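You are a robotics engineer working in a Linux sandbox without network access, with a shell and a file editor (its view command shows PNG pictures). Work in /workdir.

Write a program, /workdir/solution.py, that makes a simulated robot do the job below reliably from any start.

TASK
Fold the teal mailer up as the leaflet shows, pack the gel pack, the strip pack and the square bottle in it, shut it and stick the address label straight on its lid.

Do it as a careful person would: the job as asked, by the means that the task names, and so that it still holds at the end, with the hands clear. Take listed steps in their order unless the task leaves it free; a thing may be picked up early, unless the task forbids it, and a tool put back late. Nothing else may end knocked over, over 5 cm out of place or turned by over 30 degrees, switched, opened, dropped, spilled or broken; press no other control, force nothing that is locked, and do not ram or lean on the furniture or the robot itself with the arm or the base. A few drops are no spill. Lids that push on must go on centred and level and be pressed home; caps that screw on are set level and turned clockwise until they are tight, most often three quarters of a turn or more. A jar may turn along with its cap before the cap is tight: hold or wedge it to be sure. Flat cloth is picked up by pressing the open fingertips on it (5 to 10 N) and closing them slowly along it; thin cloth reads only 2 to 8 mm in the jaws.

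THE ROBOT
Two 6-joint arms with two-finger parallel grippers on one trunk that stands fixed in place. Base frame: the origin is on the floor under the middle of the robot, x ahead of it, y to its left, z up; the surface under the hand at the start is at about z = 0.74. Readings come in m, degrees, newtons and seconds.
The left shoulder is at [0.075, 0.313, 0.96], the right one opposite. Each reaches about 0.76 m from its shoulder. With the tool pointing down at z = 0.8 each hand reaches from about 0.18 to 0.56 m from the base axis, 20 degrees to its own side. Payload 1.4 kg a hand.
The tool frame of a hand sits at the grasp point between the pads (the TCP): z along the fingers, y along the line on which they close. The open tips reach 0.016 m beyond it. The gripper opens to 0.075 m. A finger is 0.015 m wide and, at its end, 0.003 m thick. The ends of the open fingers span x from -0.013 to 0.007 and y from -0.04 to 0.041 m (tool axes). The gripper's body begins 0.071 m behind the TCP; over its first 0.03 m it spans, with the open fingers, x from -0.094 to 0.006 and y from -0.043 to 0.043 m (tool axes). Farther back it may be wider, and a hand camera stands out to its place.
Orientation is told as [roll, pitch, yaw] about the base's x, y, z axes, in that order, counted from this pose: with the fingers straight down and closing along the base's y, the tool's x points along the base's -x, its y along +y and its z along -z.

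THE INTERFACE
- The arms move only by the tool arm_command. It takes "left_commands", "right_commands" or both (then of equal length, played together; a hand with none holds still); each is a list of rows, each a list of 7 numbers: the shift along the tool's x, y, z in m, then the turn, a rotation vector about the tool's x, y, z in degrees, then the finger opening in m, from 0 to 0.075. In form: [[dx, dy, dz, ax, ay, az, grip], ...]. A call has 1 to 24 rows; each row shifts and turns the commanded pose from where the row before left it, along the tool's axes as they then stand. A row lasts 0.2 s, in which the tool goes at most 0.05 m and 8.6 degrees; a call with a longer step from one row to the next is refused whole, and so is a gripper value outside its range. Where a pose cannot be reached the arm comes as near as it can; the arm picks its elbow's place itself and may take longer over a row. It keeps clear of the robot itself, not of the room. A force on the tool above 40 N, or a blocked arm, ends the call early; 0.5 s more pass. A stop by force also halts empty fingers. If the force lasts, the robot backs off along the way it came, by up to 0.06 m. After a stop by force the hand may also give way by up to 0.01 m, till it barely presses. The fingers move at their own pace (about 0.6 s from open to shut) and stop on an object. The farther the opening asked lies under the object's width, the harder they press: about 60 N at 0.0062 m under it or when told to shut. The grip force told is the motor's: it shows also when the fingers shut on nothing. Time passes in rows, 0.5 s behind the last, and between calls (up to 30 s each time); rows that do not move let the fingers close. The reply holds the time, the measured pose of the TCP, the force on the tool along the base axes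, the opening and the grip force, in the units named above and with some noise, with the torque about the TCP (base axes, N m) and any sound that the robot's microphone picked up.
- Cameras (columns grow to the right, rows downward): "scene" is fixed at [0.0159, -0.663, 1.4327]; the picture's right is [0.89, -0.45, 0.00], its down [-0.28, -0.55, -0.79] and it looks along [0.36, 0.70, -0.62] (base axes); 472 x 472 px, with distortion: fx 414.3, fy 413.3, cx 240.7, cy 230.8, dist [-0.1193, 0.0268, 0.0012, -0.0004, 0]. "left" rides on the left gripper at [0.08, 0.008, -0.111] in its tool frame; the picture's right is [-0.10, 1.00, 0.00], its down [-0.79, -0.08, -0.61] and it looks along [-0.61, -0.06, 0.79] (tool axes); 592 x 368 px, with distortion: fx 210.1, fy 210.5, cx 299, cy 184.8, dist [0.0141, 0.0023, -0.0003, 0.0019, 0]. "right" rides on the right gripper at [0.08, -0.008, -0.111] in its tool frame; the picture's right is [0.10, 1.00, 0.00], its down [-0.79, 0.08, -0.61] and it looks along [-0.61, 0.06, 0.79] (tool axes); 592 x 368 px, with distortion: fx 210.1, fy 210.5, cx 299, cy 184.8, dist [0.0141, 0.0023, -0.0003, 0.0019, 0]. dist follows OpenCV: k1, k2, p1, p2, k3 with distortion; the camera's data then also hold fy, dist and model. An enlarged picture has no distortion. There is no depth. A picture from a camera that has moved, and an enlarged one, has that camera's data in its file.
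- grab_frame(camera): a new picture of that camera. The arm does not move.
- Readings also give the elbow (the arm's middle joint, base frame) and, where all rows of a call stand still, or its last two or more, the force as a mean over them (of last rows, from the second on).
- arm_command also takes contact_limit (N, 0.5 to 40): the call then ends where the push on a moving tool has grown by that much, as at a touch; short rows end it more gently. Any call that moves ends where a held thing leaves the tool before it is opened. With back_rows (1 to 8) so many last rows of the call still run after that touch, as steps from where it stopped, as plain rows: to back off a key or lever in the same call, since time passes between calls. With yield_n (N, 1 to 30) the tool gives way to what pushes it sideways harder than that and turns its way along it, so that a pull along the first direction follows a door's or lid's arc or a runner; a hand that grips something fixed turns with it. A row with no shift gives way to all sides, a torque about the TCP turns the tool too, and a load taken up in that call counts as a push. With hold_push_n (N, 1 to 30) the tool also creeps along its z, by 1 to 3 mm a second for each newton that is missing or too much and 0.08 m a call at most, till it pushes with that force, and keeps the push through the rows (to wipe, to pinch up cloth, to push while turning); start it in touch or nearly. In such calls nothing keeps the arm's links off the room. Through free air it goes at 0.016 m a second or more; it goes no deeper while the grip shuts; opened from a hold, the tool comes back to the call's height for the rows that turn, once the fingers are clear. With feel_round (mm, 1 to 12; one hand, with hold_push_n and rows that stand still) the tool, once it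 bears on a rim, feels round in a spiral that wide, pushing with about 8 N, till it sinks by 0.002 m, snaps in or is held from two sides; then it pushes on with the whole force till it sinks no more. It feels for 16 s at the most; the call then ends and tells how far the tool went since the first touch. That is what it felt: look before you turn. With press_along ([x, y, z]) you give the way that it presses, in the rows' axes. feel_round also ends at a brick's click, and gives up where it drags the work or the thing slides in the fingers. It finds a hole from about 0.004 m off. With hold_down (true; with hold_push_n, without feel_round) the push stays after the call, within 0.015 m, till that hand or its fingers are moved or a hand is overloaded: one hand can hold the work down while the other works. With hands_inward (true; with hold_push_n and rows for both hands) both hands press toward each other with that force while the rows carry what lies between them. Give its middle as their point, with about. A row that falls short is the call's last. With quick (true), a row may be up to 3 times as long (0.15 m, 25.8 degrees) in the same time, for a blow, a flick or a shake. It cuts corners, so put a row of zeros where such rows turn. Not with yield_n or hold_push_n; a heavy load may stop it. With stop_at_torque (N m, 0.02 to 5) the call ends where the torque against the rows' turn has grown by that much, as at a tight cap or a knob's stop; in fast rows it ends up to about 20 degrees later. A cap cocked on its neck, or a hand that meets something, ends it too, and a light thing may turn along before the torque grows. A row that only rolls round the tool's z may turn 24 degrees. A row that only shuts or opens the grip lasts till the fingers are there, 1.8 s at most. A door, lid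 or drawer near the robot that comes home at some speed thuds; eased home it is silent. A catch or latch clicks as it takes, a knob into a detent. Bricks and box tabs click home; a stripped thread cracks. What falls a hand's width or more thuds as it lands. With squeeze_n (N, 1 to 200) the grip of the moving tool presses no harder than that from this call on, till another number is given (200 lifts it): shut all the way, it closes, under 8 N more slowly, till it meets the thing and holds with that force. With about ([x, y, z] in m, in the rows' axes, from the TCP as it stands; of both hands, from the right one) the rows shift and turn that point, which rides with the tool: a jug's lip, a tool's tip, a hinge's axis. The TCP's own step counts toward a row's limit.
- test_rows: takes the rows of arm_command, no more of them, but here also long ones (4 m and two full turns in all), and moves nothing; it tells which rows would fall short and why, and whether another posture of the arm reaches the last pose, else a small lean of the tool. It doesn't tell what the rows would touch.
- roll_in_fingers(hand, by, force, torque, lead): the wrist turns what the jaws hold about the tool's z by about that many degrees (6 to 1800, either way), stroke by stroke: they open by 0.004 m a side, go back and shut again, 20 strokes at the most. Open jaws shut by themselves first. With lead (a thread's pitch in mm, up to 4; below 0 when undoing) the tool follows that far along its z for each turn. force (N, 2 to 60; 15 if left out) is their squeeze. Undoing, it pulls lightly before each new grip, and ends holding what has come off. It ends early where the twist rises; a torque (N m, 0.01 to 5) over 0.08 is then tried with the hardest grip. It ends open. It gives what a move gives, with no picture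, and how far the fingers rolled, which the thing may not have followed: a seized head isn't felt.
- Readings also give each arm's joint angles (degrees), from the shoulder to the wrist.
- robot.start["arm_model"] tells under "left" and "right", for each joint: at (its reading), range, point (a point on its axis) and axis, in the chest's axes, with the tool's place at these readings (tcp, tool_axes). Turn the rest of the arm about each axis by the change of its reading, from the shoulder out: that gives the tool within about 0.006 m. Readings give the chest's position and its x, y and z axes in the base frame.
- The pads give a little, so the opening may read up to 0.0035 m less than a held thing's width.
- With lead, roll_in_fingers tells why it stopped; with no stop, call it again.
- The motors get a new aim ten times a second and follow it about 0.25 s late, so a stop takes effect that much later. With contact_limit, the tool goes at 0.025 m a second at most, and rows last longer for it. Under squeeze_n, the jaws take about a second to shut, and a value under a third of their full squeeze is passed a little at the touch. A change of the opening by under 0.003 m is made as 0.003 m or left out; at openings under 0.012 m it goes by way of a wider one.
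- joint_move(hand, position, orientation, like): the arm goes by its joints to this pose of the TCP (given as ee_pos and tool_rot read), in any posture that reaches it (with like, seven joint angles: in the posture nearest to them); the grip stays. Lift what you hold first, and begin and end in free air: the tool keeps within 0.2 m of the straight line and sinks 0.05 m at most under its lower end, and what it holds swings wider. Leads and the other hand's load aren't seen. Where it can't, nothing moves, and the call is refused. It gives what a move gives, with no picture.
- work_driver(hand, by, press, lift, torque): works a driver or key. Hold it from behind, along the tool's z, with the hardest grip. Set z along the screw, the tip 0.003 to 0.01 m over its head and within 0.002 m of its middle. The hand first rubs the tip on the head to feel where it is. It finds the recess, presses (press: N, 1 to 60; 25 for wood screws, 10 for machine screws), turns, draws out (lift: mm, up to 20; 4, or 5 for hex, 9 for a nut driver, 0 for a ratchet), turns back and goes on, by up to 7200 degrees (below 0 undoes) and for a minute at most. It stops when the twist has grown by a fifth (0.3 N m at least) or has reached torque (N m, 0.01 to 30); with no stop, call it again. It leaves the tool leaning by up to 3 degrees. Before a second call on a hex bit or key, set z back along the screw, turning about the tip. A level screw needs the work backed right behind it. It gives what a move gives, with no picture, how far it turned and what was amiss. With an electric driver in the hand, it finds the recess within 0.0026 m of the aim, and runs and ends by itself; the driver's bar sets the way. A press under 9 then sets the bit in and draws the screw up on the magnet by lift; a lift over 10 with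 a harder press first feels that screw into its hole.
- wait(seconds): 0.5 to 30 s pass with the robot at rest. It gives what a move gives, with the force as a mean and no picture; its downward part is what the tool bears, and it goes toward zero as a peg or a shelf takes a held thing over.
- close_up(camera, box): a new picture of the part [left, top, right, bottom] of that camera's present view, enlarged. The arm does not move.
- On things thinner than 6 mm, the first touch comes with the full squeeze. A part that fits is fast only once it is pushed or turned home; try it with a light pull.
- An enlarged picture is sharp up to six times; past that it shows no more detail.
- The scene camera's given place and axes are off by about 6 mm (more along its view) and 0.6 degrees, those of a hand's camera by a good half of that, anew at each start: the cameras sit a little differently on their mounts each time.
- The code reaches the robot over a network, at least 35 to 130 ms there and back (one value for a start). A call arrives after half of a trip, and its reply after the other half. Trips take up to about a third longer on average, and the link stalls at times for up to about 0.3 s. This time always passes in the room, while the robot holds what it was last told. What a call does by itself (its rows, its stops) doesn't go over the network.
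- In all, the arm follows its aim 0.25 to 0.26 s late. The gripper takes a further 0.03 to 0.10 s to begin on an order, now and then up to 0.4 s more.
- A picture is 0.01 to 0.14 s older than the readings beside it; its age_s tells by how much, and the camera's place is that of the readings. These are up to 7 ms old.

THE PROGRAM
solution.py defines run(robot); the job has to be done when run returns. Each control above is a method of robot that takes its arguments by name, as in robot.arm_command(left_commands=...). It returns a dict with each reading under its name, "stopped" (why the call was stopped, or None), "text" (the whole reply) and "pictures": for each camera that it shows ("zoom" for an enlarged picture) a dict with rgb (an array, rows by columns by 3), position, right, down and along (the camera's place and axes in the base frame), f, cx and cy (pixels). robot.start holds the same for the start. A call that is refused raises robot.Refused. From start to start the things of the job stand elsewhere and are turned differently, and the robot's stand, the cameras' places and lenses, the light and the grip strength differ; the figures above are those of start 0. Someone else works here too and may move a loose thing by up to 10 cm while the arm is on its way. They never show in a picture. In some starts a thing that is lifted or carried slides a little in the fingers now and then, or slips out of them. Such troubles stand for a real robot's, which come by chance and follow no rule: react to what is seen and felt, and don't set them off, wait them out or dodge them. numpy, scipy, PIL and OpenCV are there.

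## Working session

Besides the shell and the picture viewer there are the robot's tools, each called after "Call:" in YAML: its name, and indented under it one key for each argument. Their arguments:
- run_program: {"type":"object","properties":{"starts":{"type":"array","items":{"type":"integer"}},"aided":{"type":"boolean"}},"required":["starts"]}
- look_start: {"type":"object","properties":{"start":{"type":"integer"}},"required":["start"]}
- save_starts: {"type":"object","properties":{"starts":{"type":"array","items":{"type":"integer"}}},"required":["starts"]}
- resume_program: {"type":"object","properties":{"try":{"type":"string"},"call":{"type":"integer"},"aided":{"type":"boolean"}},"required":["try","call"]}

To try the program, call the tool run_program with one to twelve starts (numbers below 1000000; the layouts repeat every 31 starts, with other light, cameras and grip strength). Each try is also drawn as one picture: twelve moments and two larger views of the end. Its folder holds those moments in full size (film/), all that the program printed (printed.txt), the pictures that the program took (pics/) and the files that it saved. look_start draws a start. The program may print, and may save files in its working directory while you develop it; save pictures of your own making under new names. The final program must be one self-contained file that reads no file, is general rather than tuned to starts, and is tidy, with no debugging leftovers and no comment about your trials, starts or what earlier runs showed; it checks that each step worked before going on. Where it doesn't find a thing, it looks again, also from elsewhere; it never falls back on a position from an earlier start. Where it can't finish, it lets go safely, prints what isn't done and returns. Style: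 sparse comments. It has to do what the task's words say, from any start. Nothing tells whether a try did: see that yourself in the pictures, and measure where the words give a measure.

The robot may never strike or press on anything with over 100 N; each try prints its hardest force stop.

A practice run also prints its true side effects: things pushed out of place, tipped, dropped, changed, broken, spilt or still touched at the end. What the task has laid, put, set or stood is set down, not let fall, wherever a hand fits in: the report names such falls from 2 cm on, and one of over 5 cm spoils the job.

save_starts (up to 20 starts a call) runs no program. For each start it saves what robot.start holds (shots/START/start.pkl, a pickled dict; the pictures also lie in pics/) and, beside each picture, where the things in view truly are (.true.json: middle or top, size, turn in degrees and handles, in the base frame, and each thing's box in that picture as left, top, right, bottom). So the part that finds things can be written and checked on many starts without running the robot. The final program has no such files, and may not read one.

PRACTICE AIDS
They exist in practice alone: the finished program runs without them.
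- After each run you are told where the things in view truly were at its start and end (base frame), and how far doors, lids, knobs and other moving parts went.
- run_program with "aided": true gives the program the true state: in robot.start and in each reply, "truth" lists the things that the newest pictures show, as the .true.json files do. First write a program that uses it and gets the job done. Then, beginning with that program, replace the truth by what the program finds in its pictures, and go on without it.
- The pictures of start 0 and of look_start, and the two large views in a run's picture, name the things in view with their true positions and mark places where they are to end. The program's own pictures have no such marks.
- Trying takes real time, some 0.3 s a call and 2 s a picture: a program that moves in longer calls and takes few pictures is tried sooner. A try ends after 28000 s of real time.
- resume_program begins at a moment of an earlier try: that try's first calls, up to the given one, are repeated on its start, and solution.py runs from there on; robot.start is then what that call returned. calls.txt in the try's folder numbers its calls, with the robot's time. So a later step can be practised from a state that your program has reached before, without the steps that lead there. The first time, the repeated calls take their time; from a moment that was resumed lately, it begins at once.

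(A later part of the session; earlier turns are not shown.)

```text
truly, at the start (base frame, m): teal mailer middle [0.464, -0.009, 0.741], turned -81.0 degrees; gel pack middle [0.536, 0.409, 0.748], turned 38.0 degrees; teal mailer inside top [0.468, -0.008, 0.743], turned -81.0 degrees; strip pack middle [0.643, 0.301, 0.748], turned -40.0 degrees; square bottle middle [0.437, 0.296, 0.755], turned 99.0 degrees; address label middle [0.565, -0.284, 0.815], turned -126.0 degrees; teal mailer right inner wall middle [0.496, -0.198, 0.741], turned to 0.0 degrees (shut 90.0, open 0.0); teal mailer right front ear middle [0.403, -0.14, 0.741], turned to -0.0 degrees (shut 90.0, open 0.0); label feeder middle [0.595, -0.306, 0.777], turned -126.0 degrees; teal mailer right wall top middle [0.491, -0.167, 0.741], turned to 0.0 degrees (shut 90.0, open 0.0); teal mailer right outer wall middle [0.485, -0.135, 0.741], turned to -0.0 degrees (shut 90.0, open 0.0); manifold lid middle [0.443, 0.774, 0.765], turned -90.0 degrees
truly, at the end (base frame, m): teal mailer middle [0.391, -0.013, 0.741], turned -91.0 degrees; address label middle [0.39, -0.036, 0.799], turned -91.0 degrees; teal mailer right wall top middle [0.39, -0.108, 0.8], turned to 81.3 degrees (shut 90.0, open 0.0); teal mailer left wall top middle [0.393, 0.082, 0.8], turned to 87.5 degrees (shut 90.0, open 0.0); teal mailer right front ear middle [0.359, -0.108, 0.769], turned to 89.5 degrees (shut 90.0, open 0.0); teal mailer left front ear middle [0.362, 0.082, 0.769], turned to 89.5 degrees (shut 90.0, open 0.0); teal mailer right outer wall middle [0.39, -0.112, 0.771], turned to 89.6 degrees (shut 90.0, open 0.0); teal mailer left outer wall middle [0.393, 0.085, 0.771], turned to 89.5 degrees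 (shut 90.0, open 0.0); teal mailer right inner wall middle [0.39, -0.105, 0.772], turned to 97.9 degrees (shut 90.0, open 0.0); teal mailer left inner wall middle [0.393, 0.078, 0.771], turned to 91.8 degrees (shut 90.0, open 0.0); teal mailer right lid wing middle [0.391, -0.095, 0.776], turned to 103.1 degrees (shut 90.0, open 0.0); teal mailer left lid wing middle [0.393, 0.069, 0.777], turned to 103.2 degrees (shut 90.0, open 0.0); teal mailer lid middle [0.392, -0.013, 0.797], turned to 91.4 degrees (shut 90.0, open 0.0); teal mailer front wall middle [0.337, -0.013, 0.77], turned to 89.3 degrees (shut 90.0, open 0.0); teal mailer tuck flap middle [0.34, -0.013, 0.769], turned to 88.2 degrees (shut 90.0, open 0.0); label feeder middle [0.595, -0.306, 0.777], turned -126.0 degrees
truly, parts that move: teal mailer right inner wall turns from 90 (shut) to 0 (open) degrees: 0 at the start, 0 to 107.6 on the way, 97.9 at the end; teal mailer right front ear turns from 90 (shut) to 0 (open) degrees: -0 at the start, -48.2 to 143.4 on the way, 89.5 at the end; teal mailer right wall top turns from 90 (shut) to 0 (open) degrees: 0 at the start, 0 to 99.3 on the way, 81.3 at the end; teal mailer right outer wall turns from 90 (shut) to 0 (open) degrees: -0 at the start, -0 to 90.4 on the way, 89.6 at the end; teal mailer left inner wall turns from 90 (shut) to 0 (open) degrees: 0 at the start, -0.1 to 101.6 on the way, 91.8 at the end; teal mailer left wall top turns from 90 (shut) to 0 (open) degrees: 0 at the start, -0.1 to 98.7 on the way, 87.5 at the end; teal mailer left front ear turns from 90 (shut) to 0 (open) degrees: -0 at the start, -48.2 to 140.8 on the way, 89.5 at the end; teal mailer left outer wall turns from 90 (shut) to 0 (open) degrees: -0 at the start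, -0.1 to 90.5 on the way, 89.5 at the end
The mailer is folded, packed, shut and labelled.

start 156: the program ran to its end; ended at 884 s after 581 calls; force stops 0; side effects: none; picture: runs/136_start156/film.png
truly, at the start (base frame, m): teal mailer middle [0.447, 0.064, 0.741], turned -68.0 degrees; gel pack middle [0.645, 0.327, 0.748], turned 159.0 degrees; teal mailer inside top [0.45, 0.065, 0.743], turned -68.0 degrees; strip pack middle [0.534, 0.384, 0.748], turned 103.0 degrees; square bottle middle [0.447, 0.461, 0.755], turned -31.0 degrees; address label middle [0.402, -0.277, 0.815], turned -102.0 degrees; teal mailer left inner wall middle [0.375, 0.241, 0.741], turned to 0.0 degrees (shut 90.0, open 0.0); teal mailer left wall top middle [0.387, 0.212, 0.741], turned to 0.0 degrees (shut 90.0, open 0.0); teal mailer left front ear middle [0.327, 0.143, 0.741], turned to -0.0 degrees (shut 90.0, open 0.0); teal mailer left outer wall middle [0.399, 0.182, 0.741], turned to -0.0 degrees (shut 90.0, open 0.0); label feeder middle [0.438, -0.285, 0.777], turned -102.0 degrees; teal mailer left back ear middle [0.478, 0.204, 0.741], turned to 0.0 degrees (shut 90.0, open 0.0); teal mailer front wall middle [0.37, 0.033, 0.741], turned to 0.0 degrees (shut 90.0, open 0.0); teal mailer left lid wing middle [0.559, 0.225, 0.741], turned to 0.0 degrees (shut 90.0, open 0.0); teal mailer back wall middle [0.524, 0.095, 0.741], turned to -0.0 degrees (shut 90.0, open 0.0); teal mailer lid middle [0.599, 0.125, 0.741], turned to -0.0 degrees (shut 90.0, open 0.0)
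truly, at the end (base frame, m): teal mailer middle [0.386, -0.013, 0.741], turned -90.0 degrees; address label middle [0.388, -0.033, 0.799], turned -91.0 degrees; label feeder middle [0.44, -0.286, 0.777], turned -100.0 degrees; teal mailer right wall top middle [0.385, -0.108, 0.8], turned to 88.2 degrees (shut 90.0, open 0.0); teal mailer left wall top middle [0.386, 0.082, 0.799], turned to 91.7 degrees (shut 90.0, open 0.0); teal mailer right front ear middle [0.355, -0.108, 0.769], turned to 89.5 degrees (shut 90.0, open 0.0); teal mailer right outer wall middle [0.385, -0.112, 0.771], turned to 89.5 degrees (shut 90.0, open 0.0); teal mailer right inner wall middle [0.385, -0.104, 0.771], turned to 91.1 degrees (shut 90.0, open 0.0); teal mailer left front ear middle [0.355, 0.082, 0.769], turned to 89.5 degrees (shut 90.0, open 0.0); teal mailer left outer wall middle [0.386, 0.086, 0.771], turned to 89.5 degrees (shut 90.0, open 0.0); teal mailer left inner wall middle [0.386, 0.078, 0.771], turned to 87.6 degrees (shut 90.0, open 0.0); teal mailer left lid wing middle [0.387, 0.069, 0.777], turned to 103.3 degrees (shut 90.0, open 0.0); teal mailer lid middle [0.386, -0.013, 0.797], turned to 91.4 degrees (shut 90.0, open 0.0); teal mailer front wall middle [0.331, -0.013, 0.77], turned to 89.3 degrees (shut 90.0, open 0.0); teal mailer tuck flap middle [0.334, -0.013, 0.769], turned to 88.2 degrees (shut 90.0, open 0.0); teal mailer back wall middle [0.439, -0.013, 0.771], turned to 91.1 degrees (shut 90.0, open 0.0)
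truly, parts that move: teal mailer left inner wall turns from 90 (shut) to 0 (open) degrees: 0 at the start, 0 to 104.2 on the way, 87.6 at the end; teal mailer left wall top turns from 90 (shut) to 0 (open) degrees: 0 at the start, 0 to 98.6 on the way, 91.7 at the end; teal mailer left front ear turns from 90 (shut) to 0 (open) degrees: -0 at the start, -50.2 to 132.4 on the way, 89.5 at the end; teal mailer left outer wall turns from 90 (shut) to 0 (open) degrees: -0 at the start, -0 to 90.5 on the way, 89.5 at the end; teal mailer left back ear turns from 90 (shut) to 0 (open) degrees: 0 at the start, -2 to 146.9 on the way, 89.5 at the end; teal mailer front wall turns from 90 (shut) to 0 (open) degrees: 0 at the start, 0 to 153.9 on the way, 89.3 at the end; teal mailer left lid wing turns from 90 (shut) to 0 (open) degrees: 0 at the start, -0.5 to 172 on the way, 103.3 at the end; teal mailer back wall turns from 90 (shut) to 0 (open) degrees: -0 at the start, -1 to 135.9 on the way, 91.1 at the end
The mailer is folded, packed, shut and labelled.

start 143: the program ran to its end; ended at 880 s after 571 calls; force stops 0; side effects: none; picture: runs/136_start143/film.png
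truly, at the start (base frame, m): teal mailer middle [0.42, -0.015, 0.741], turned -103.0 degrees; gel pack middle [0.636, 0.213, 0.748], turned -163.0 degrees; teal mailer inside top [0.424, -0.016, 0.743], turned -103.0 degrees; strip pack middle [0.452, 0.273, 0.748], turned -94.0 degrees; square bottle middle [0.378, 0.226, 0.755], turned -90.0 degrees; address label middle [0.64, -0.417, 0.815], turned -112.0 degrees; teal mailer right front ear middle [0.314, -0.112, 0.741], turned to -0.0 degrees (shut 90.0, open 0.0); teal mailer right outer wall middle [0.391, -0.14, 0.741], turned to -0.0 degrees (shut 90.0, open 0.0); teal mailer right wall top middle [0.384, -0.171, 0.741], turned to 0.0 degrees (shut 90.0, open 0.0); teal mailer right inner wall middle [0.376, -0.202, 0.741], turned to 0.0 degrees (shut 90.0, open 0.0); teal mailer front wall middle [0.34, 0.003, 0.741], turned to 0.0 degrees (shut 90.0, open 0.0); teal mailer left front ear middle [0.368, 0.119, 0.741], turned to -0.0 degrees (shut 90.0, open 0.0); teal mailer right back ear middle [0.473, -0.149, 0.741], turned to 0.0 degrees (shut 90.0, open 0.0); teal mailer back wall middle [0.501, -0.034, 0.741], turned to -0.0 degrees (shut 90.0, open 0.0); teal mailer left outer wall middle [0.449, 0.109, 0.741], turned to -0.0 degrees (shut 90.0, open 0.0); teal mailer left wall top middle [0.456, 0.14, 0.741], turned to 0.0 degrees (shut 90.0, open 0.0)
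truly, at the end (base frame, m): teal mailer middle [0.39, -0.008, 0.741], turned -91.0 degrees; address label middle [0.64, -0.417, 0.815], turned -112.0 degrees; teal mailer right wall top middle [0.389, -0.103, 0.799], turned to 91.3 degrees (shut 90.0, open 0.0); teal mailer left wall top middle [0.392, 0.087, 0.8], turned to 81.2 degrees (shut 90.0, open 0.0); teal mailer right front ear middle [0.358, -0.102, 0.769], turned to 89.5 degrees (shut 90.0, open 0.0); teal mailer right outer wall middle [0.389, -0.106, 0.771], turned to 89.5 degrees (shut 90.0, open 0.0); teal mailer left front ear middle [0.362, 0.088, 0.769], turned to 89.5 degrees (shut 90.0, open 0.0); teal mailer left outer wall middle [0.392, 0.091, 0.771], turned to 89.6 degrees (shut 90.0, open 0.0); teal mailer right inner wall middle [0.389, -0.099, 0.771], turned to 88.0 degrees (shut 90.0, open 0.0); teal mailer left inner wall middle [0.392, 0.083, 0.772], turned to 98.0 degrees (shut 90.0, open 0.0); teal mailer left lid wing middle [0.393, 0.074, 0.777], turned to 103.3 degrees (shut 90.0, open 0.0); teal mailer lid middle [0.391, -0.008, 0.797], turned to 91.2 degrees (shut 90.0, open 0.0); teal mailer front wall middle [0.336, -0.007, 0.77], turned to 89.1 degrees (shut 90.0, open 0.0); teal mailer tuck flap middle [0.339, -0.007, 0.769], turned to 88.3 degrees (shut 90.0, open 0.0); teal mailer back wall middle [0.444, -0.009, 0.771], turned to 91.3 degrees (shut 90.0, open 0.0); label feeder middle [0.675, -0.43, 0.777], turned -112.0 degrees
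truly, parts that move: teal mailer right front ear turns from 90 (shut) to 0 (open) degrees: -0 at the start, -49.4 to 140 on the way, 89.5 at the end; teal mailer right outer wall turns from 90 (shut) to 0 (open) degrees: -0 at the start, -0 to 90.5 on the way, 89.5 at the end; teal mailer right wall top turns from 90 (shut) to 0 (open) degrees: 0 at the start, 0 to 99.2 on the way, 91.3 at the end; teal mailer right inner wall turns from 90 (shut) to 0 (open) degrees: 0 at the start, 0 to 109.7 on the way, 88 at the end; teal mailer front wall turns from 90 (shut) to 0 (open) degrees: 0 at the start, 0 to 153.7 on the way, 89.1 at the end; teal mailer left front ear turns from 90 (shut) to 0 (open) degrees: -0 at the start, -49.4 to 143.3 on the way, 89.5 at the end; teal mailer right back ear turns from 90 (shut) to 0 (open) degrees: 0 at the start, -1.4 to 147.9 on the way, 89.5 at the end; teal mailer back wall turns from 90 (shut) to 0 (open) degrees: -0 at the start, -1.3 to 135.4 on the way, 91.3 at the end
Stopped: the label is not to be seen. Not done: stick the label straight.

start 146: the program ran to its end; ended at 997 s after 657 calls; force stops 0; side effects: none; picture: runs/136_start146/film.png
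truly, at the start (base frame, m): teal mailer middle [0.406, -0.006, 0.741], turned -63.0 degrees; gel pack middle [0.612, 0.219, 0.748], turned 176.0 degrees; teal mailer inside top [0.41, -0.004, 0.743], turned -63.0 degrees; strip pack middle [0.462, 0.296, 0.748], turned 81.0 degrees; square bottle middle [0.6, 0.128, 0.758], turned -22.0 degrees; address label middle [0.552, -0.405, 0.815], turned -105.0 degrees; teal mailer front wall middle [0.333, -0.044, 0.741], turned to 0.0 degrees (shut 90.0, open 0.0); teal mailer right front ear middle [0.388, -0.149, 0.741], turned to -0.0 degrees (shut 90.0, open 0.0); teal mailer right outer wall middle [0.464, -0.119, 0.741], turned to -0.0 degrees (shut 90.0, open 0.0); teal mailer left front ear middle [0.279, 0.062, 0.741], turned to -0.0 degrees (shut 90.0, open 0.0); teal mailer right wall top middle [0.479, -0.148, 0.741], turned to 0.0 degrees (shut 90.0, open 0.0); teal mailer right inner wall middle [0.494, -0.176, 0.741], turned to 0.0 degrees (shut 90.0, open 0.0); teal mailer left outer wall middle [0.348, 0.108, 0.741], turned to -0.0 degrees (shut 90.0, open 0.0); teal mailer back wall middle [0.48, 0.032, 0.741], turned to -0.0 degrees (shut 90.0, open 0.0); teal mailer right back ear middle [0.533, -0.074, 0.741], turned to 0.0 degrees (shut 90.0, open 0.0); teal mailer left wall top middle [0.333, 0.136, 0.741], turned to 0.0 degrees (shut 90.0, open 0.0)
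truly, at the end (base frame, m): teal mailer middle [0.381, -0.013, 0.741], turned -91.0 degrees; address label middle [0.38, -0.033, 0.799], turned -92.0 degrees; teal mailer right wall top middle [0.379, -0.108, 0.799], turned to 91.3 degrees (shut 90.0, open 0.0); teal mailer left wall top middle [0.383, 0.082, 0.8], turned to 89.3 degrees (shut 90.0, open 0.0); teal mailer right front ear middle [0.348, -0.108, 0.769], turned to 89.5 degrees (shut 90.0, open 0.0); teal mailer right outer wall middle [0.379, -0.112, 0.771], turned to 89.5 degrees (shut 90.0, open 0.0); teal mailer left front ear middle [0.352, 0.083, 0.769], turned to 89.5 degrees (shut 90.0, open 0.0); teal mailer right inner wall middle [0.379, -0.105, 0.771], turned to 88.0 degrees (shut 90.0, open 0.0); teal mailer left outer wall middle [0.383, 0.085, 0.771], turned to 89.5 degrees (shut 90.0, open 0.0); teal mailer left inner wall middle [0.383, 0.078, 0.771], turned to 90.0 degrees (shut 90.0, open 0.0); teal mailer left lid wing middle [0.383, 0.069, 0.777], turned to 103.3 degrees (shut 90.0, open 0.0); teal mailer lid middle [0.381, -0.013, 0.797], turned to 91.4 degrees (shut 90.0, open 0.0); teal mailer front wall middle [0.326, -0.012, 0.77], turned to 89.2 degrees (shut 90.0, open 0.0); teal mailer tuck flap middle [0.33, -0.012, 0.769], turned to 88.2 degrees (shut 90.0, open 0.0); teal mailer back wall middle [0.434, -0.014, 0.771], turned to 91.2 degrees (shut 90.0, open 0.0); label feeder middle [0.588, -0.414, 0.777], turned -105.0 degrees
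truly, parts that move: teal mailer front wall turns from 90 (shut) to 0 (open) degrees: 0 at the start, 0 to 154.2 on the way, 89.2 at the end; teal mailer right front ear turns from 90 (shut) to 0 (open) degrees: -0 at the start, -51.2 to 140.7 on the way, 89.5 at the end; teal mailer right outer wall turns from 90 (shut) to 0 (open) degrees: -0 at the start, -0 to 90.5 on the way, 89.5 at the end; teal mailer left front ear turns from 90 (shut) to 0 (open) degrees: -0 at the start, -51.2 to 159.9 on the way, 89.5 at the end; teal mailer right wall top turns from 90 (shut) to 0 (open) degrees: 0 at the start, 0 to 98.3 on the way, 91.3 at the end; teal mailer right inner wall turns from 90 (shut) to 0 (open) degrees: 0 at the start, 0 to 110.3 on the way, 88 at the end; teal mailer left outer wall turns from 90 (shut) to 0 (open) degrees: -0 at the start, -0 to 90.5 on the way, 89.5 at the end; teal mailer back wall turns from 90 (shut) to 0 (open) degrees: -0 at the start, -1.2 to 134.7 on the way, 91.2 at the end
The mailer is folded, packed, shut and labelled.
```

```bash
cd /workdir; tail -30 runs/136_start143/log.txt | cut -c1-220; ls runs/136_start143 | tail -20; cat src/j_label.py
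```

```text
[536] down81 [0.391, -0.008, 0.741] -91.0 t0 flap=96 front=90 lid=83 wR=103 feR=90 tR=91 iR=88 oR=90 tL=81 beR=90 | r at [ 24.2 -52.4  69. ] goal [ 20.  -53.2  73.1] F [-0.6 -0.9 -4.5] w 75.0
[538] down90 [0.391, -0.008, 0.741] -91.0 t0 front=89 flap=88 lid=91 feR=90 wR=103 tR=91 iR=88 oR=90 tL=81 beR=90 | r at [ 24.2 -53.2  57.5] goal [ 20.  -54.5  62. ] F [-1.  -0.8 -6.7] w 75.0
[540] down90 [0.391, -0.008, 0.741] -91.0 t0 front=89 flap=88 lid=91 feR=90 wR=103 tR=91 iR=88 oR=90 tL=81 beR=90 | r at [ 24.6 -54.   57.1] goal [ 20.  -54.5  62. ] F [-0.5 -1.3 -7. ] w 75.0
[544] free [0.39, -0.008, 0.741] -91.0 t0 lid=91 front=89 flap=88 tL=81 tR=91 feR=90 wR=103 iR=88 oL=90 iL=98 | r at [ 21.8 -56.2 120.1] goal [ 20.  -54.5 122. ] F [ 0.  -0.7  3.3] w 75.0
[548] SAVED close
[548] plan viewing [ 20.   0. 170.  90.  22.] [ 34. 205. 194.  50.  50.  50.] 0.0 
[550] box 0.8 [ 7.6 12.2  0.6] 0.94
[550] plan viewing [-90.  10. 150.  70.  25.] [ 39. 183. 187.  50.  50.  50.] 0.0 
[552] box 0.8 [ 7.4 13.3  0. ] 1.42
[552] lid 96 91
[552] SAVED make_sure_shut
[554] missed address label 0.63
[561] find address label 0.99 at [ 626.2 -408.6   75. ] off [-13.8   8.4] 1.6
[563] find address label 0.78 at [ 670.2 -423.1   75. ] off [30.2 -6.1] 0.0
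[565] find address label 1.0 at [ 634. -414.   75.] off [-6.  3.] 1.0
[565] Traceback (most recent call last):
  File "solution.py", line 2725, in work
    step()
    ~~~~^^
  File "solution.py", line 2684, in stick_label
    if self.lay_label(self.peel_label()):
                      ~~~~~~~~~~~~~~~^^
  File "solution.py", line 2556, in peel_label
    arm, label = self.right, self.spot_label()
                             ~~~~~~~~~~~~~~~^^
  File "solution.py", line 2521, in spot_label
    raise Failure('the label is not to be seen')
<run_path>.Failure: the label is not to be seen

[571] real 1628.65 cpu 42.57
shots_554_feeder.pkl
shots_561_lost.pkl
shots_563_feeder.pkl
shots_565_feeder.pkl
solution.py
state_close.pkl
state_ears-1.pkl
state_ears1.pkl
state_fill.pkl
state_fold_back.pkl
state_fold_front.pkl
state_fold_sides.pkl
state_make_room.pkl
state_make_sure_shut.pkl
state_right.pkl
state_square.pkl
state_survey.pkl
state_tray.pkl
state_tucked.pkl
state_wings.pkl


# ---------------------------------------------------------------- the label
# Its frame: y runs from the edge that stands off the feeder to the top of the text.

LABEL_PLACE = flat(20, 0, 0, 58.5)
LABEL_CORNERS = np.array([(46, -46, 0), (46, 46, 0), (-46, 46, 0), (-46, -46, 0)], float)
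DIAGONAL, ACROSS = unit((-1, 1, 0)), unit((1, 1, 0))
SHUT_BOX = np.vstack([block((-99.8, 99.8), (-55.5, 55.5), (0,)), block((-99.8, 99.8), (-52.5, 55.5), (59.5,))])


def along_outline(corners, count=14):
    return np.vstack([np.linspace(a, b, count + 2)[1:-1] for a, b in zip(corners, np.roll(corners, -1, 0))])


def filled(mask):
    """The largest part of a mask, without its holes."""
    out = np.zeros(mask.shape, 'u1')
    contours = cv2.findContours(mask.astype('u1'), cv2.RETR_EXTERNAL, cv2.CHAIN_APPROX_NONE)[0]
    return cv2.drawContours(out, sorted(contours, key=cv2.contourArea)[-1:], -1, 1, -1)


def label_pixels(shot, expected):
    """The bright patch at and round the place where the label is expected."""
    core, near = (np.zeros(shot.light.shape, 'u1') for _ in range(2))
    for mask, scale in ((core, 0.7), (near, 1.7)):
        corners = apply(expected, LABEL_CORNERS * scale)
        cv2.fillConvexPoly(mask, np.clip(shot.project(corners), -2000, 2000).astype('i4'), 1)
    white = shot.kinds['white'] & (shot.masked < 0.5)
    if (white & (core > 0)).sum() < 0.1 * core.sum() + 1:
        return core * 0
    bright = cv2.blur(shot.light, (3, 3)) > 0.8 * np.percentile(shot.light[white & (core > 0)], 70)
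    patch = shot.kinds['white'] & morph(morph(bright, cv2.MORPH_OPEN, 2), cv2.MORPH_CLOSE, 17) & (near > 0)
    count, parts = cv2.connectedComponents(morph(patch, cv2.MORPH_OPEN, 13).astype('u1'))
    return filled(parts == 1 + np.bincount(parts[core > 0], minlength=count + 1)[1:].argmax())


def fit_outline(views, outline, spread, least_shown=0.5):
    """Values that lay an outline on the masks' borders in the views (shot, mask, hidden), and the share that agrees."""
    fields = [cv2.blur(cv2.distanceTransform(1 - mask, cv2.DIST_L2, 5) - cv2.distanceTransform(mask, cv2.DIST_L2, 5), (3, 3))
              for _, mask, _ in views]

    def misses(u):
        points = outline(u * spread)
        return np.concatenate([sample(field, shot.project(points)) * apply(inv(shot.T), points)[:, 2] / shot.picture['f']
                               for (shot, _, _), field in zip(views, fields)])

    u = np.zeros(len(spread))
    for reach in (16, 12, 8, 6, 4, 3, 2, 1.5, 1.5):
        shown = np.concatenate([shot.within(uv) & (sample(hidden, uv) < 0.5)
                                for shot, _, hidden in views for uv in [shot.project(outline(u * spread))]])
        r, J = misses(u), slopes(misses, u)
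        w = shown / (1 + (r / reach) ** 2) ** 2 / reach ** 2
        u = u - np.linalg.solve(np.eye(len(u)) + J.T @ (J * w[:, None]), u + J.T @ (w * r))
    return u * spread, (abs(misses(u))[shown] < 2).sum() / max(shown.sum(), least_shown * len(shown))


def drooping(points, along, across):
    """Points of the label where it hangs from its first corner."""
    return points - Z * (along * (points @ DIAGONAL / 130 + 0.5) ** 2 + across * (points @ ACROSS / 65) ** 2)[:, None]


class Corner:
    """A pinch on the right corner of the label's free edge."""
    AT, SLOPE = vec(33, -31, 0), 27

    def __init__(self, flip, slant, bend):
        self.bend = bend
        self.ahead = vec(-sin(slant), cos(slant), 0)
        self.local = pose(self.AT, np.c_[np.cross(flip * Z, self.ahead), flip * Z, self.ahead])

    def lifting(self, label, bend, shift, twist=0, pull=0, grip=0):
        """The corner bent up, twisted in its own plane, and moved along and off the label."""
        T = label @ pose((0, *shift)) @ about(self.AT + Y * 16, X * -bend) @ about(self.AT, Z * -twist) @ self.local
        return Aim(T, grip, Z * pull, touch=(LABEL,))

    def reaching(self, label, back):
        """The open fingers level with the label's free edge."""
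        aim = self.lifting(label, self.bend, (-16 * (1 - cos(self.bend)), -16 * sin(self.bend) + 3), grip=28)
        aim.T = shifted(aim.T, label[:3, :3] @ self.ahead * -back)
        return aim

    def prising(self, label, twist, pull):
        """The twist makes the glue let go from the side edge on, under a pull too light to tip the feeder."""
        return [self.lifting(label, 55, shift, twist * turned, pull * pulled) for shift, turned, pulled in (
            ((0, 0), 0.4, 0.75), ((2, 4), 1, 1), ((6, 14), 1, 0.5), ((10, 25), 0.7, 0), ((18, 38), 0.3, 0))]

    def leaving(self, label):
        return [self.lifting(label, bend, shift) for bend, shift in ((55, (25, 50)), (48, (30, 85)), (40, (25, 120)))]

    def over(self, lid, height):
        """The held label's pose, with the pinch this high over its place and the drooping top edge level."""
        return shifted(lid, Z * height) @ about(self.AT, X * -self.SLOPE) @ about(self.AT, Y * 5)


class Labeller(Packer):
    # Over the lid: the left fingertips' x, y and height, and the hand's yaw and lean.
    VIEWS = (20, 0, 170, 90, 22), (-90, 10, 150, 70, 25)
    LAID = 9

    def on_lid(self, x, y, z, yaw, lean, toward=0, press=0):
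        return Aim(self.sight.place @ hand((x, y, z), yaw, lean, toward), 0, -Z * press, touch=NAMES)

    def box_in(self, shot):
        """Where the shut mailer stands by one picture, and the share of its outline that agrees."""
        place = self.sight.place
        rim = along_outline(SHUT_BOX[cv2.convexHull(shot.project(apply(place, SHUT_BOX)).astype('f4'), returnPoints=False)[:, 0]])
        hidden = np.maximum(shot.masked, morph(shot.label, cv2.MORPH_DILATE, 9))
        mask = filled(morph(shot.card + shot.label > 0, cv2.MORPH_CLOSE, 13))
        values, share = fit_outline([(shot, mask, hidden)], lambda v: apply(place @ flat(*v), rim), vec(8, 8, 4, 1.5), 0.25)
        return place @ flat(*values), share

    def watch(self, label):
        """Two pictures of the shut mailer from above; each camera's pose is put right by the mailer's outline."""
        def viewing(*values):
            return [{self.left: self.on_lid(*values)}]

        shots, places = [], []
        for view in self.VIEWS:
            self.travel(self.left, self.plan_scenes(viewing, view, (20, 15, 20, 20, 15))[0][self.left], rest=2)
            shot = self.sight.zoom('left', apply(self.sight.place, np.vstack([SHUT_BOX, SHUT_BOX * (0.8, 1, 2)])), 14)
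            self.finder.sort_pixels(shot)
            keep_shots(self, 'watch', [shot])
            shot.label = label_pixels(shot, self.sight.place @ LABEL_PLACE if label is None else label)
            place, share = self.box_in(shot)
            log('box', share, (inv(self.sight.place) @ place)[:3, 3], bearing((inv(self.sight.place) @ place)[:, 0]))
            if share < 0.4:
                return None
            shots.append(shot)
            places.append(place)
        self.sight.expect_place(blend(*places, 0.5), 2)
        for shot, place in zip(shots, places):
            shot.T = self.sight.place @ inv(place) @ shot.T
        return shots

    def watch_box(self, label=None):
        for _ in range(3):
            shots = self.watch(label)
            if shots:
                return shots
            self.sight.expect_place(self.covering([self.sight.shoot('left'), self.sight.shoot('scene')]), 6)
        raise Failure('the mailer does not look shut')

    def lid_angle(self, shots):
        """The fold of the lid at which its print looks alike from both sides."""
        def likeness(angle):
            points = apply(self.lid_frame(angle), block(np.arange(-92, -25, 0.7), np.arange(135, 210, 0.7), (-HALF,)))
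            return np.corrcoef([sample(shot.light, shot.project(points)) for shot in shots])[0, 1]

        return max(range(60, 100), key=likeness)

    def press_lid(self, x, most):
        """Presses on the lid near its front edge, rocking a little, till it is down."""
        arm = self.right

        def pressing(yaw, lean, toward):
            return [{arm: self.on_lid(x, -34, z, yaw, lean, toward, press)} for z, press in ((115, 0), (85, 0), (59.5, 5))]

        above, near, down = (scene[arm] for scene in self.plan_scenes(pressing, (90, 12, 180), (60, 12, 60)))
        self.travel(arm, above, near)
        self.go(arm, down, speed=30, rest=2)
        for press in np.linspace(7, most, 3):
            if arm.at[2, 3] > TABLE + 62:
                self.go(arm, *[Aim(shifted(down.T, self.way(d)), 0, -Z * press * share) for d, share in (
                    (X * 9, 0.5), (X * -9, 1), (Y * 9, 0.5), (Y * -6, 1), (Y * 0, 1))], speed=40, rest=3)
                snap(self, 'repress', ('left',), arm=arm)
        self.go(arm, down, rest=10)
        self.go(arm, near, above, speed=60)
        self.park(arm)

    def make_sure_shut(self):
        for x, most in ((0, 12), (-45, 15), (45, 18), (0, 22), (None, None)):
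            angle = self.lid_angle(self.watch_box())
            log('lid', angle, ang('lid'))
            if angle > 90:
                return
            if x is None or angle < 68:
                raise Failure('the lid does not go down')
            self.park(self.left)
            self.press_lid(x, most)

    def label_in(self, shots, expected, spread):
        """The label's frame and corners as the pictures show them, or None."""
        def frame(v):
            return turned @ about(Corner.AT, v[3:6]) @ pose(v[:3])

        rim, views = along_outline(LABEL_CORNERS), [(shot, shot.label, shot.masked) for shot in shots]
        for angle in (0, -15, 15, -30, 30):
            turned = expected @ about(Corner.AT, Z * angle)
            values, share = fit_outline(views, lambda v: apply(frame(v), drooping(rim, *v[6:])), spread)
            log('label', angle, share, values)
            if share > 0.55:
                return frame(values), apply(frame(values), drooping(LABEL_CORNERS, *values[6:]))

    def spot_label(self):
        arm = self.right
        for _ in range(3):
            old = self.places[LABEL]
            ahead = bearing(old[:3, 3] - (60, -300, 0))
            self.travel(arm, Aim(in_reach(arm, hand(old[:3, 3] + Z * 70, ahead, 8)), 75), rest=2)
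            shots = [self.glance(arm)]
            keep_shots(self, 'feeder', shots)
            if not self.find(LABEL, shots, old):
                self.seek(LABEL)
            elif np.linalg.norm((self.places[LABEL] - old)[:3, 3]) < 30:
                return self.places[LABEL]
        raise Failure('the label is not to be seen')

    def nudged(self, angle):
        return self.sight.place @ about(X * -140, Z * angle)

    def nudge(self, angle):
        """The open fingers push the shut mailer by its front edge, away from the robot and round to the left."""
        arm = self.left
        aims = [Aim(self.nudged(a) @ hand((15, y, z), 90), 75) for a, y, z in (
            (0, -90, 90), (0, -90, 44), *((a, -71, 44) for a in np.linspace(0, angle, 5)), (angle, -88, 44), (angle, -95, 95))]
        self.travel(arm, aims[0])
        self.go(arm, *aims[1:], speed=35)
        self.sight.expect_place(self.nudged(angle), 8)
        self.watch_box()
        log('nudged', angle, err(self))
        self.park(arm)

    def pull_label(self, corner, label):
        arm = self.right
        self.travel(arm, corner.reaching(label, 45), rest=2)
        self.go(arm, corner.reaching(label, 0), speed=60, rest=2)
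        snap(self, 'reached', ('right',), arm=arm)
        for twist, pull in ((15, 4), (20, 6), (20, 9)):
            self.go(arm, corner.lifting(label, corner.bend, (0, -3)), speed=40, rest=3)
            self.go(arm, *corner.prising(label, twist, pull), speed=25, spin=20, rest=2)
            log('prised', twist, arm.force, arm.lag, SPY.truth.get('label feeder'))
            if arm.force[2] < 6.5:
                self.go(arm, *corner.leaving(label), speed=35, rest=2)
                snap(self, 'peeled', ('right',), arm=arm)
                return
        self.go(arm, corner.lifting(label, corner.bend, (0, -3)), speed=40)
        self.let_go(arm, 28)
        raise Failure('the label does not come off its feeder')

    def peel_label(self):
        arm, label = self.right, self.spot_label()

        def labelling(flip, slant, bend, angle=0):
            corner = Corner(flip, slant, bend)
            laid = corner.over(self.nudged(abs(angle)) @ LABEL_PLACE, self.LAID) @ corner.local
            return [{arm: aim} for aim in (corner.reaching(label, 45), corner.reaching(label, 0), corner.prising(label, 15, 4)[1],
                                           corner.leaving(label)[-1], Aim(shifted(laid, Z * 80), 0), Aim(laid, 0, touch=NAMES),
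                                           Aim(backed(laid, 35), 12, touch=NAMES))]

        for bearable in (0, 0.3):
            *stance, angle = self.plan(labelling, (5, 32, 1), (32, 12, 27), SIGNS[1], strict=False)
            if abs(angle) < 3 or np.square(self.wants(labelling(*stance))).sum() < bearable:
                break
            self.nudge(min(abs(angle) + 4, 27))
            label = self.spot_label()
        corner = Corner(*self.plan(labelling, (5, 32), (32, 12), SIGNS[1]))
        self.pull_label(corner, label)
        hover = corner.over(self.sight.place @ LABEL_PLACE, 75) @ corner.local
        self.go(arm, *joint_line(arm, arm.goal, shifted(hover, Z * 45)), hover, speed=100, rest=2)
        return corner

    def held_label(self, corner):
        held = self.right.at @ inv(corner.local)
        return self.label_in(self.watch_box(held @ about(Corner.AT, ACROSS * -12)), held, vec(8, 8, 5, 10, 10, 10, 15, 8))

    def lay_label(self, corner):
        """Brings the label's top edge over its place, sets it down there and lowers the rest; False if none is held."""
        arm, seen = self.right, self.held_label(corner)
        for _ in range(2):
            # The pinch can hold a fold in the label. It springs out as the fingers ease, while the glue keeps it on them.
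            if seen is None or seen[1][1:3, 2].mean() > arm.at[2, 3] - 38:
                self.go(arm, Aim(arm.goal, 5), rest=3)
                self.go(arm, Aim(arm.goal, 0), rest=3)
                seen = self.held_label(corner)
        if seen is None:
            return False
        for left in range(5, -1, -1):
            (frame, corners), lid = seen, self.sight.place @ LABEL_PLACE
            edge, pivot = corners[1:3].mean(0), apply(lid, Y * 46)
            level = self.way(Y) * np.degrees(unit(corners[1] - corners[2])[2])
            # Lying flat, the label will be turned as its frame is twisted about the upright.
            *_, z, w = Rotation.from_matrix(lid[:3, :3].T @ turn(level) @ frame[:3, :3]).as_quat()
            twist = level + Z * (1.8 - wrap(2 * bearing((w, z))))
            start, pinch = pose(pivot - edge) @ about(edge, twist) @ arm.at, apply(inv(frame), arm.at[:3, 3])
            log('hover', apply(inv(lid), corners).ravel(), self.sight.place[:3, :3].T @ twist, pinch, label_truth(self))
            if not left or np.linalg.norm((pivot - edge)[:2]) < 2.5 and np.linalg.norm(twist) < 1.5 and edge[2] < pivot[2] + 18:
                break
            self.go(arm, shifted(start, Z * 11), speed=40, rest=2)
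            seen = self.held_label(corner)
            if seen is None:
                break
        save(self, 'hover')
        self.go(arm, shifted(start, Z * 6), start, speed=15, rest=1)
        snap(self, 'touch', ('left',), arm=arm); log(label_truth(self))
        ends = [(x, np.hypot(46 - y, z), bearing((46 - y, z)))
                for x, y, z in (apply(inv(lid), start[:3, 3]), (pinch[0] - 0.7, pinch[1] + 1, self.LAID))]
        self.go(arm, *[pose(apply(lid, (x, 46 - r * cos(a), r * sin(a))), start) for x, r, a in np.linspace(*ends, 7)],
                speed=20, rest=2)
        snap(self, 'laid', ('left',), arm=arm); log(label_truth(self))
        return True

    def label_miss(self, give):
        """How the label's top edge lies from where it belongs, or None; the label may stand off the lid by some give."""
        shots = self.watch_box()
        place = self.sight.place @ LABEL_PLACE
        seen = self.label_in(shots, place, vec(7, 7, give, give, give, 5, 1, 1))
        if seen:
            right, left = apply(inv(place), seen[1][1:3])
            log('miss', (right + left) / 2 - Y * 46, bearing(right - left), label_truth(self))
            return flat(*(right + left)[:2] / 2, bearing(right - left), 0) @ pose(Y * -46)

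    def straighten_label(self):
        """Slides the pinched label, which lies but loosely on the lid, till it is in its place."""
        arm, start, last = self.right, self.right.goal, np.inf
        for _ in range(3):
            miss = self.label_miss(3)
            size = np.inf if miss is None else np.linalg.norm(apply(miss, LABEL_CORNERS) - LABEL_CORNERS, axis=1).max()
            if size > 0.85 * last:
                self.go(arm, start, speed=15, spin=5, rest=2)
            if size < 5 or size >= 0.85 * last:
                return
            place, start, last = self.sight.place @ LABEL_PLACE, arm.goal, size
            self.go(arm, place @ inv(place @ miss) @ start, speed=15, spin=5, rest=2)

    def release_label(self):
        arm, helper = self.right, self.left

        def pinning(x, y, *stance):
            return [{helper: self.on_lid(x, y, z, *stance, press)} for z, press in ((95, 0), (66, 0), (58.5, 7))]

        above, near, pinned = (scene[helper] for scene in self.plan_scenes(pinning, (10, 8, 55, 22, 15), (14, 20, 50, 15, 50)))
        self.travel(helper, above, near)
        self.go(helper, pinned.T, pinned, speed=25, rest=1)
        self.go(arm, Aim(shifted(arm.goal, Z * 4), 12), rest=3)
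        snap(self, 'open', ('left',), arm=arm)
        self.go(arm, backed(arm.goal, 35), speed=40)
        snap(self, 'out', ('left',), arm=arm); log(label_truth(self))
        self.go(arm, shifted(arm.goal, Z * 50))
        self.go(helper, pinned.T, above, speed=60)

    def smooth_label(self):
        """One hand holds the mailer down while the other strokes the label, from its middle outward."""
        arm, holder = self.right, self.left

        def stroke(x, y, yaw, lean):
            return self.on_lid(x, y, 58.5, yaw, lean, yaw + 90, 4)

        def stroking(yaw, lean, *holding):
            held = self.on_lid(-68, 0, 58.5, *holding, 11)
            return [{holder: held, arm: stroke(x, y, yaw, lean)} for x, y in ((-20, 0), (60, 38), (60, -38))]

        stance = self.plan(stroking, (90, 15, 70, 28, 0), (20, 12, 40, 12, 40))
        held = stroking(*stance)[0][holder]
        self.travel(holder, Aim(shifted(held.T, Z * 35), 0), shifted(held.T, Z * 8))
        self.go(holder, held.T, held, speed=30)
        middle = stroke(20, 0, *stance[:2]).T
        self.travel(arm, Aim(shifted(middle, Z * 35), 0))
        for s in (1, -1):
            self.go(arm, shifted(middle, Z * 8), middle, speed=50)
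            lanes = [(20 + 40 * x * (-1) ** k, s * 12.5 * k) for k in range(4) for x in (1, -1)]
            self.go(arm, *[stroke(x, y, *stance[:2]) for x, y in [(20, 0)] + lanes], speed=50)
            snap(self, 'wiped', ('left',), arm=arm); log(label_truth(self))
            self.go(arm, arm.goal, shifted(arm.goal, Z * 25), speed=60)
        self.go(holder, held.T, shifted(held.T, Z * 35), speed=60)
        self.park(arm)

    def stick_label(self):
        for _ in range(3):
            if self.lay_label(self.peel_label()):
                break
            self.park(self.right)
        else:
            raise Failure('the label does not come off its feeder')
        self.straighten_label()
        self.release_label()
        self.smooth_label()
        miss = self.label_miss(1)
        self.park(self.left)
        if miss is None:
            raise Failure('the label is not to be seen on the lid')
        offset, skew = np.linalg.norm(miss[:2, 3]), bearing(miss[:, 0])
        log('done', miss[:2, 3], skew, label_truth(self))
        if abs(skew) > 4 or offset > 8:
            raise Failure(f'the label sits {offset:.0f} mm and {abs(skew):.0f} degrees off its place')


# ---------------------------------------------------------------- the job

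class Job(Labeller):
    def stand_down(self):
        """Sets down what is carried, opens both hands and draws them back."""
        if self.carried:
            with suppress(Failure, self.robot.Refused):
                self.put_back(*self.carried)
        for arm in (self.left, self.right):
            with suppress(Failure, self.robot.Refused):
                self.go(arm, Aim(arm.at), Aim(arm.at, min(75, max(36, arm.width + 10))), rest=2, squeeze_n=200)
        for arm in (self.left, self.right):
            with suppress(Failure, self.robot.Refused):
                self.go(arm, in_reach(arm, backed(arm.goal, 70)), speed=80)
                self.park(arm)

    def work(self):
        steps = [('find the things', self.survey), ('make room', self.make_room), ('fold the front wall', self.fold_front),
                 ('fold the back wall', self.fold_back), ('fold the side walls', self.fold_sides), ('pack', self.fill),
                 ('fold the lid in', self.close), ('see that it is shut', self.make_sure_shut),
                 ('stick the label straight', self.stick_label)]
        for k, (_, step) in enumerate(steps):
            try:
                step()
                save(self, step.__name__)
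            except (Failure, self.robot.Refused) as trouble:
                log(traceback.format_exc())
                print(f'Stopped: {trouble}. Not done: {", ".join(name for name, _ in steps[k:])}.')
                return self.stand_down()
        print('The mailer is folded, packed, shut and labelled.')


def run(robot):
    Job(robot).work()
```

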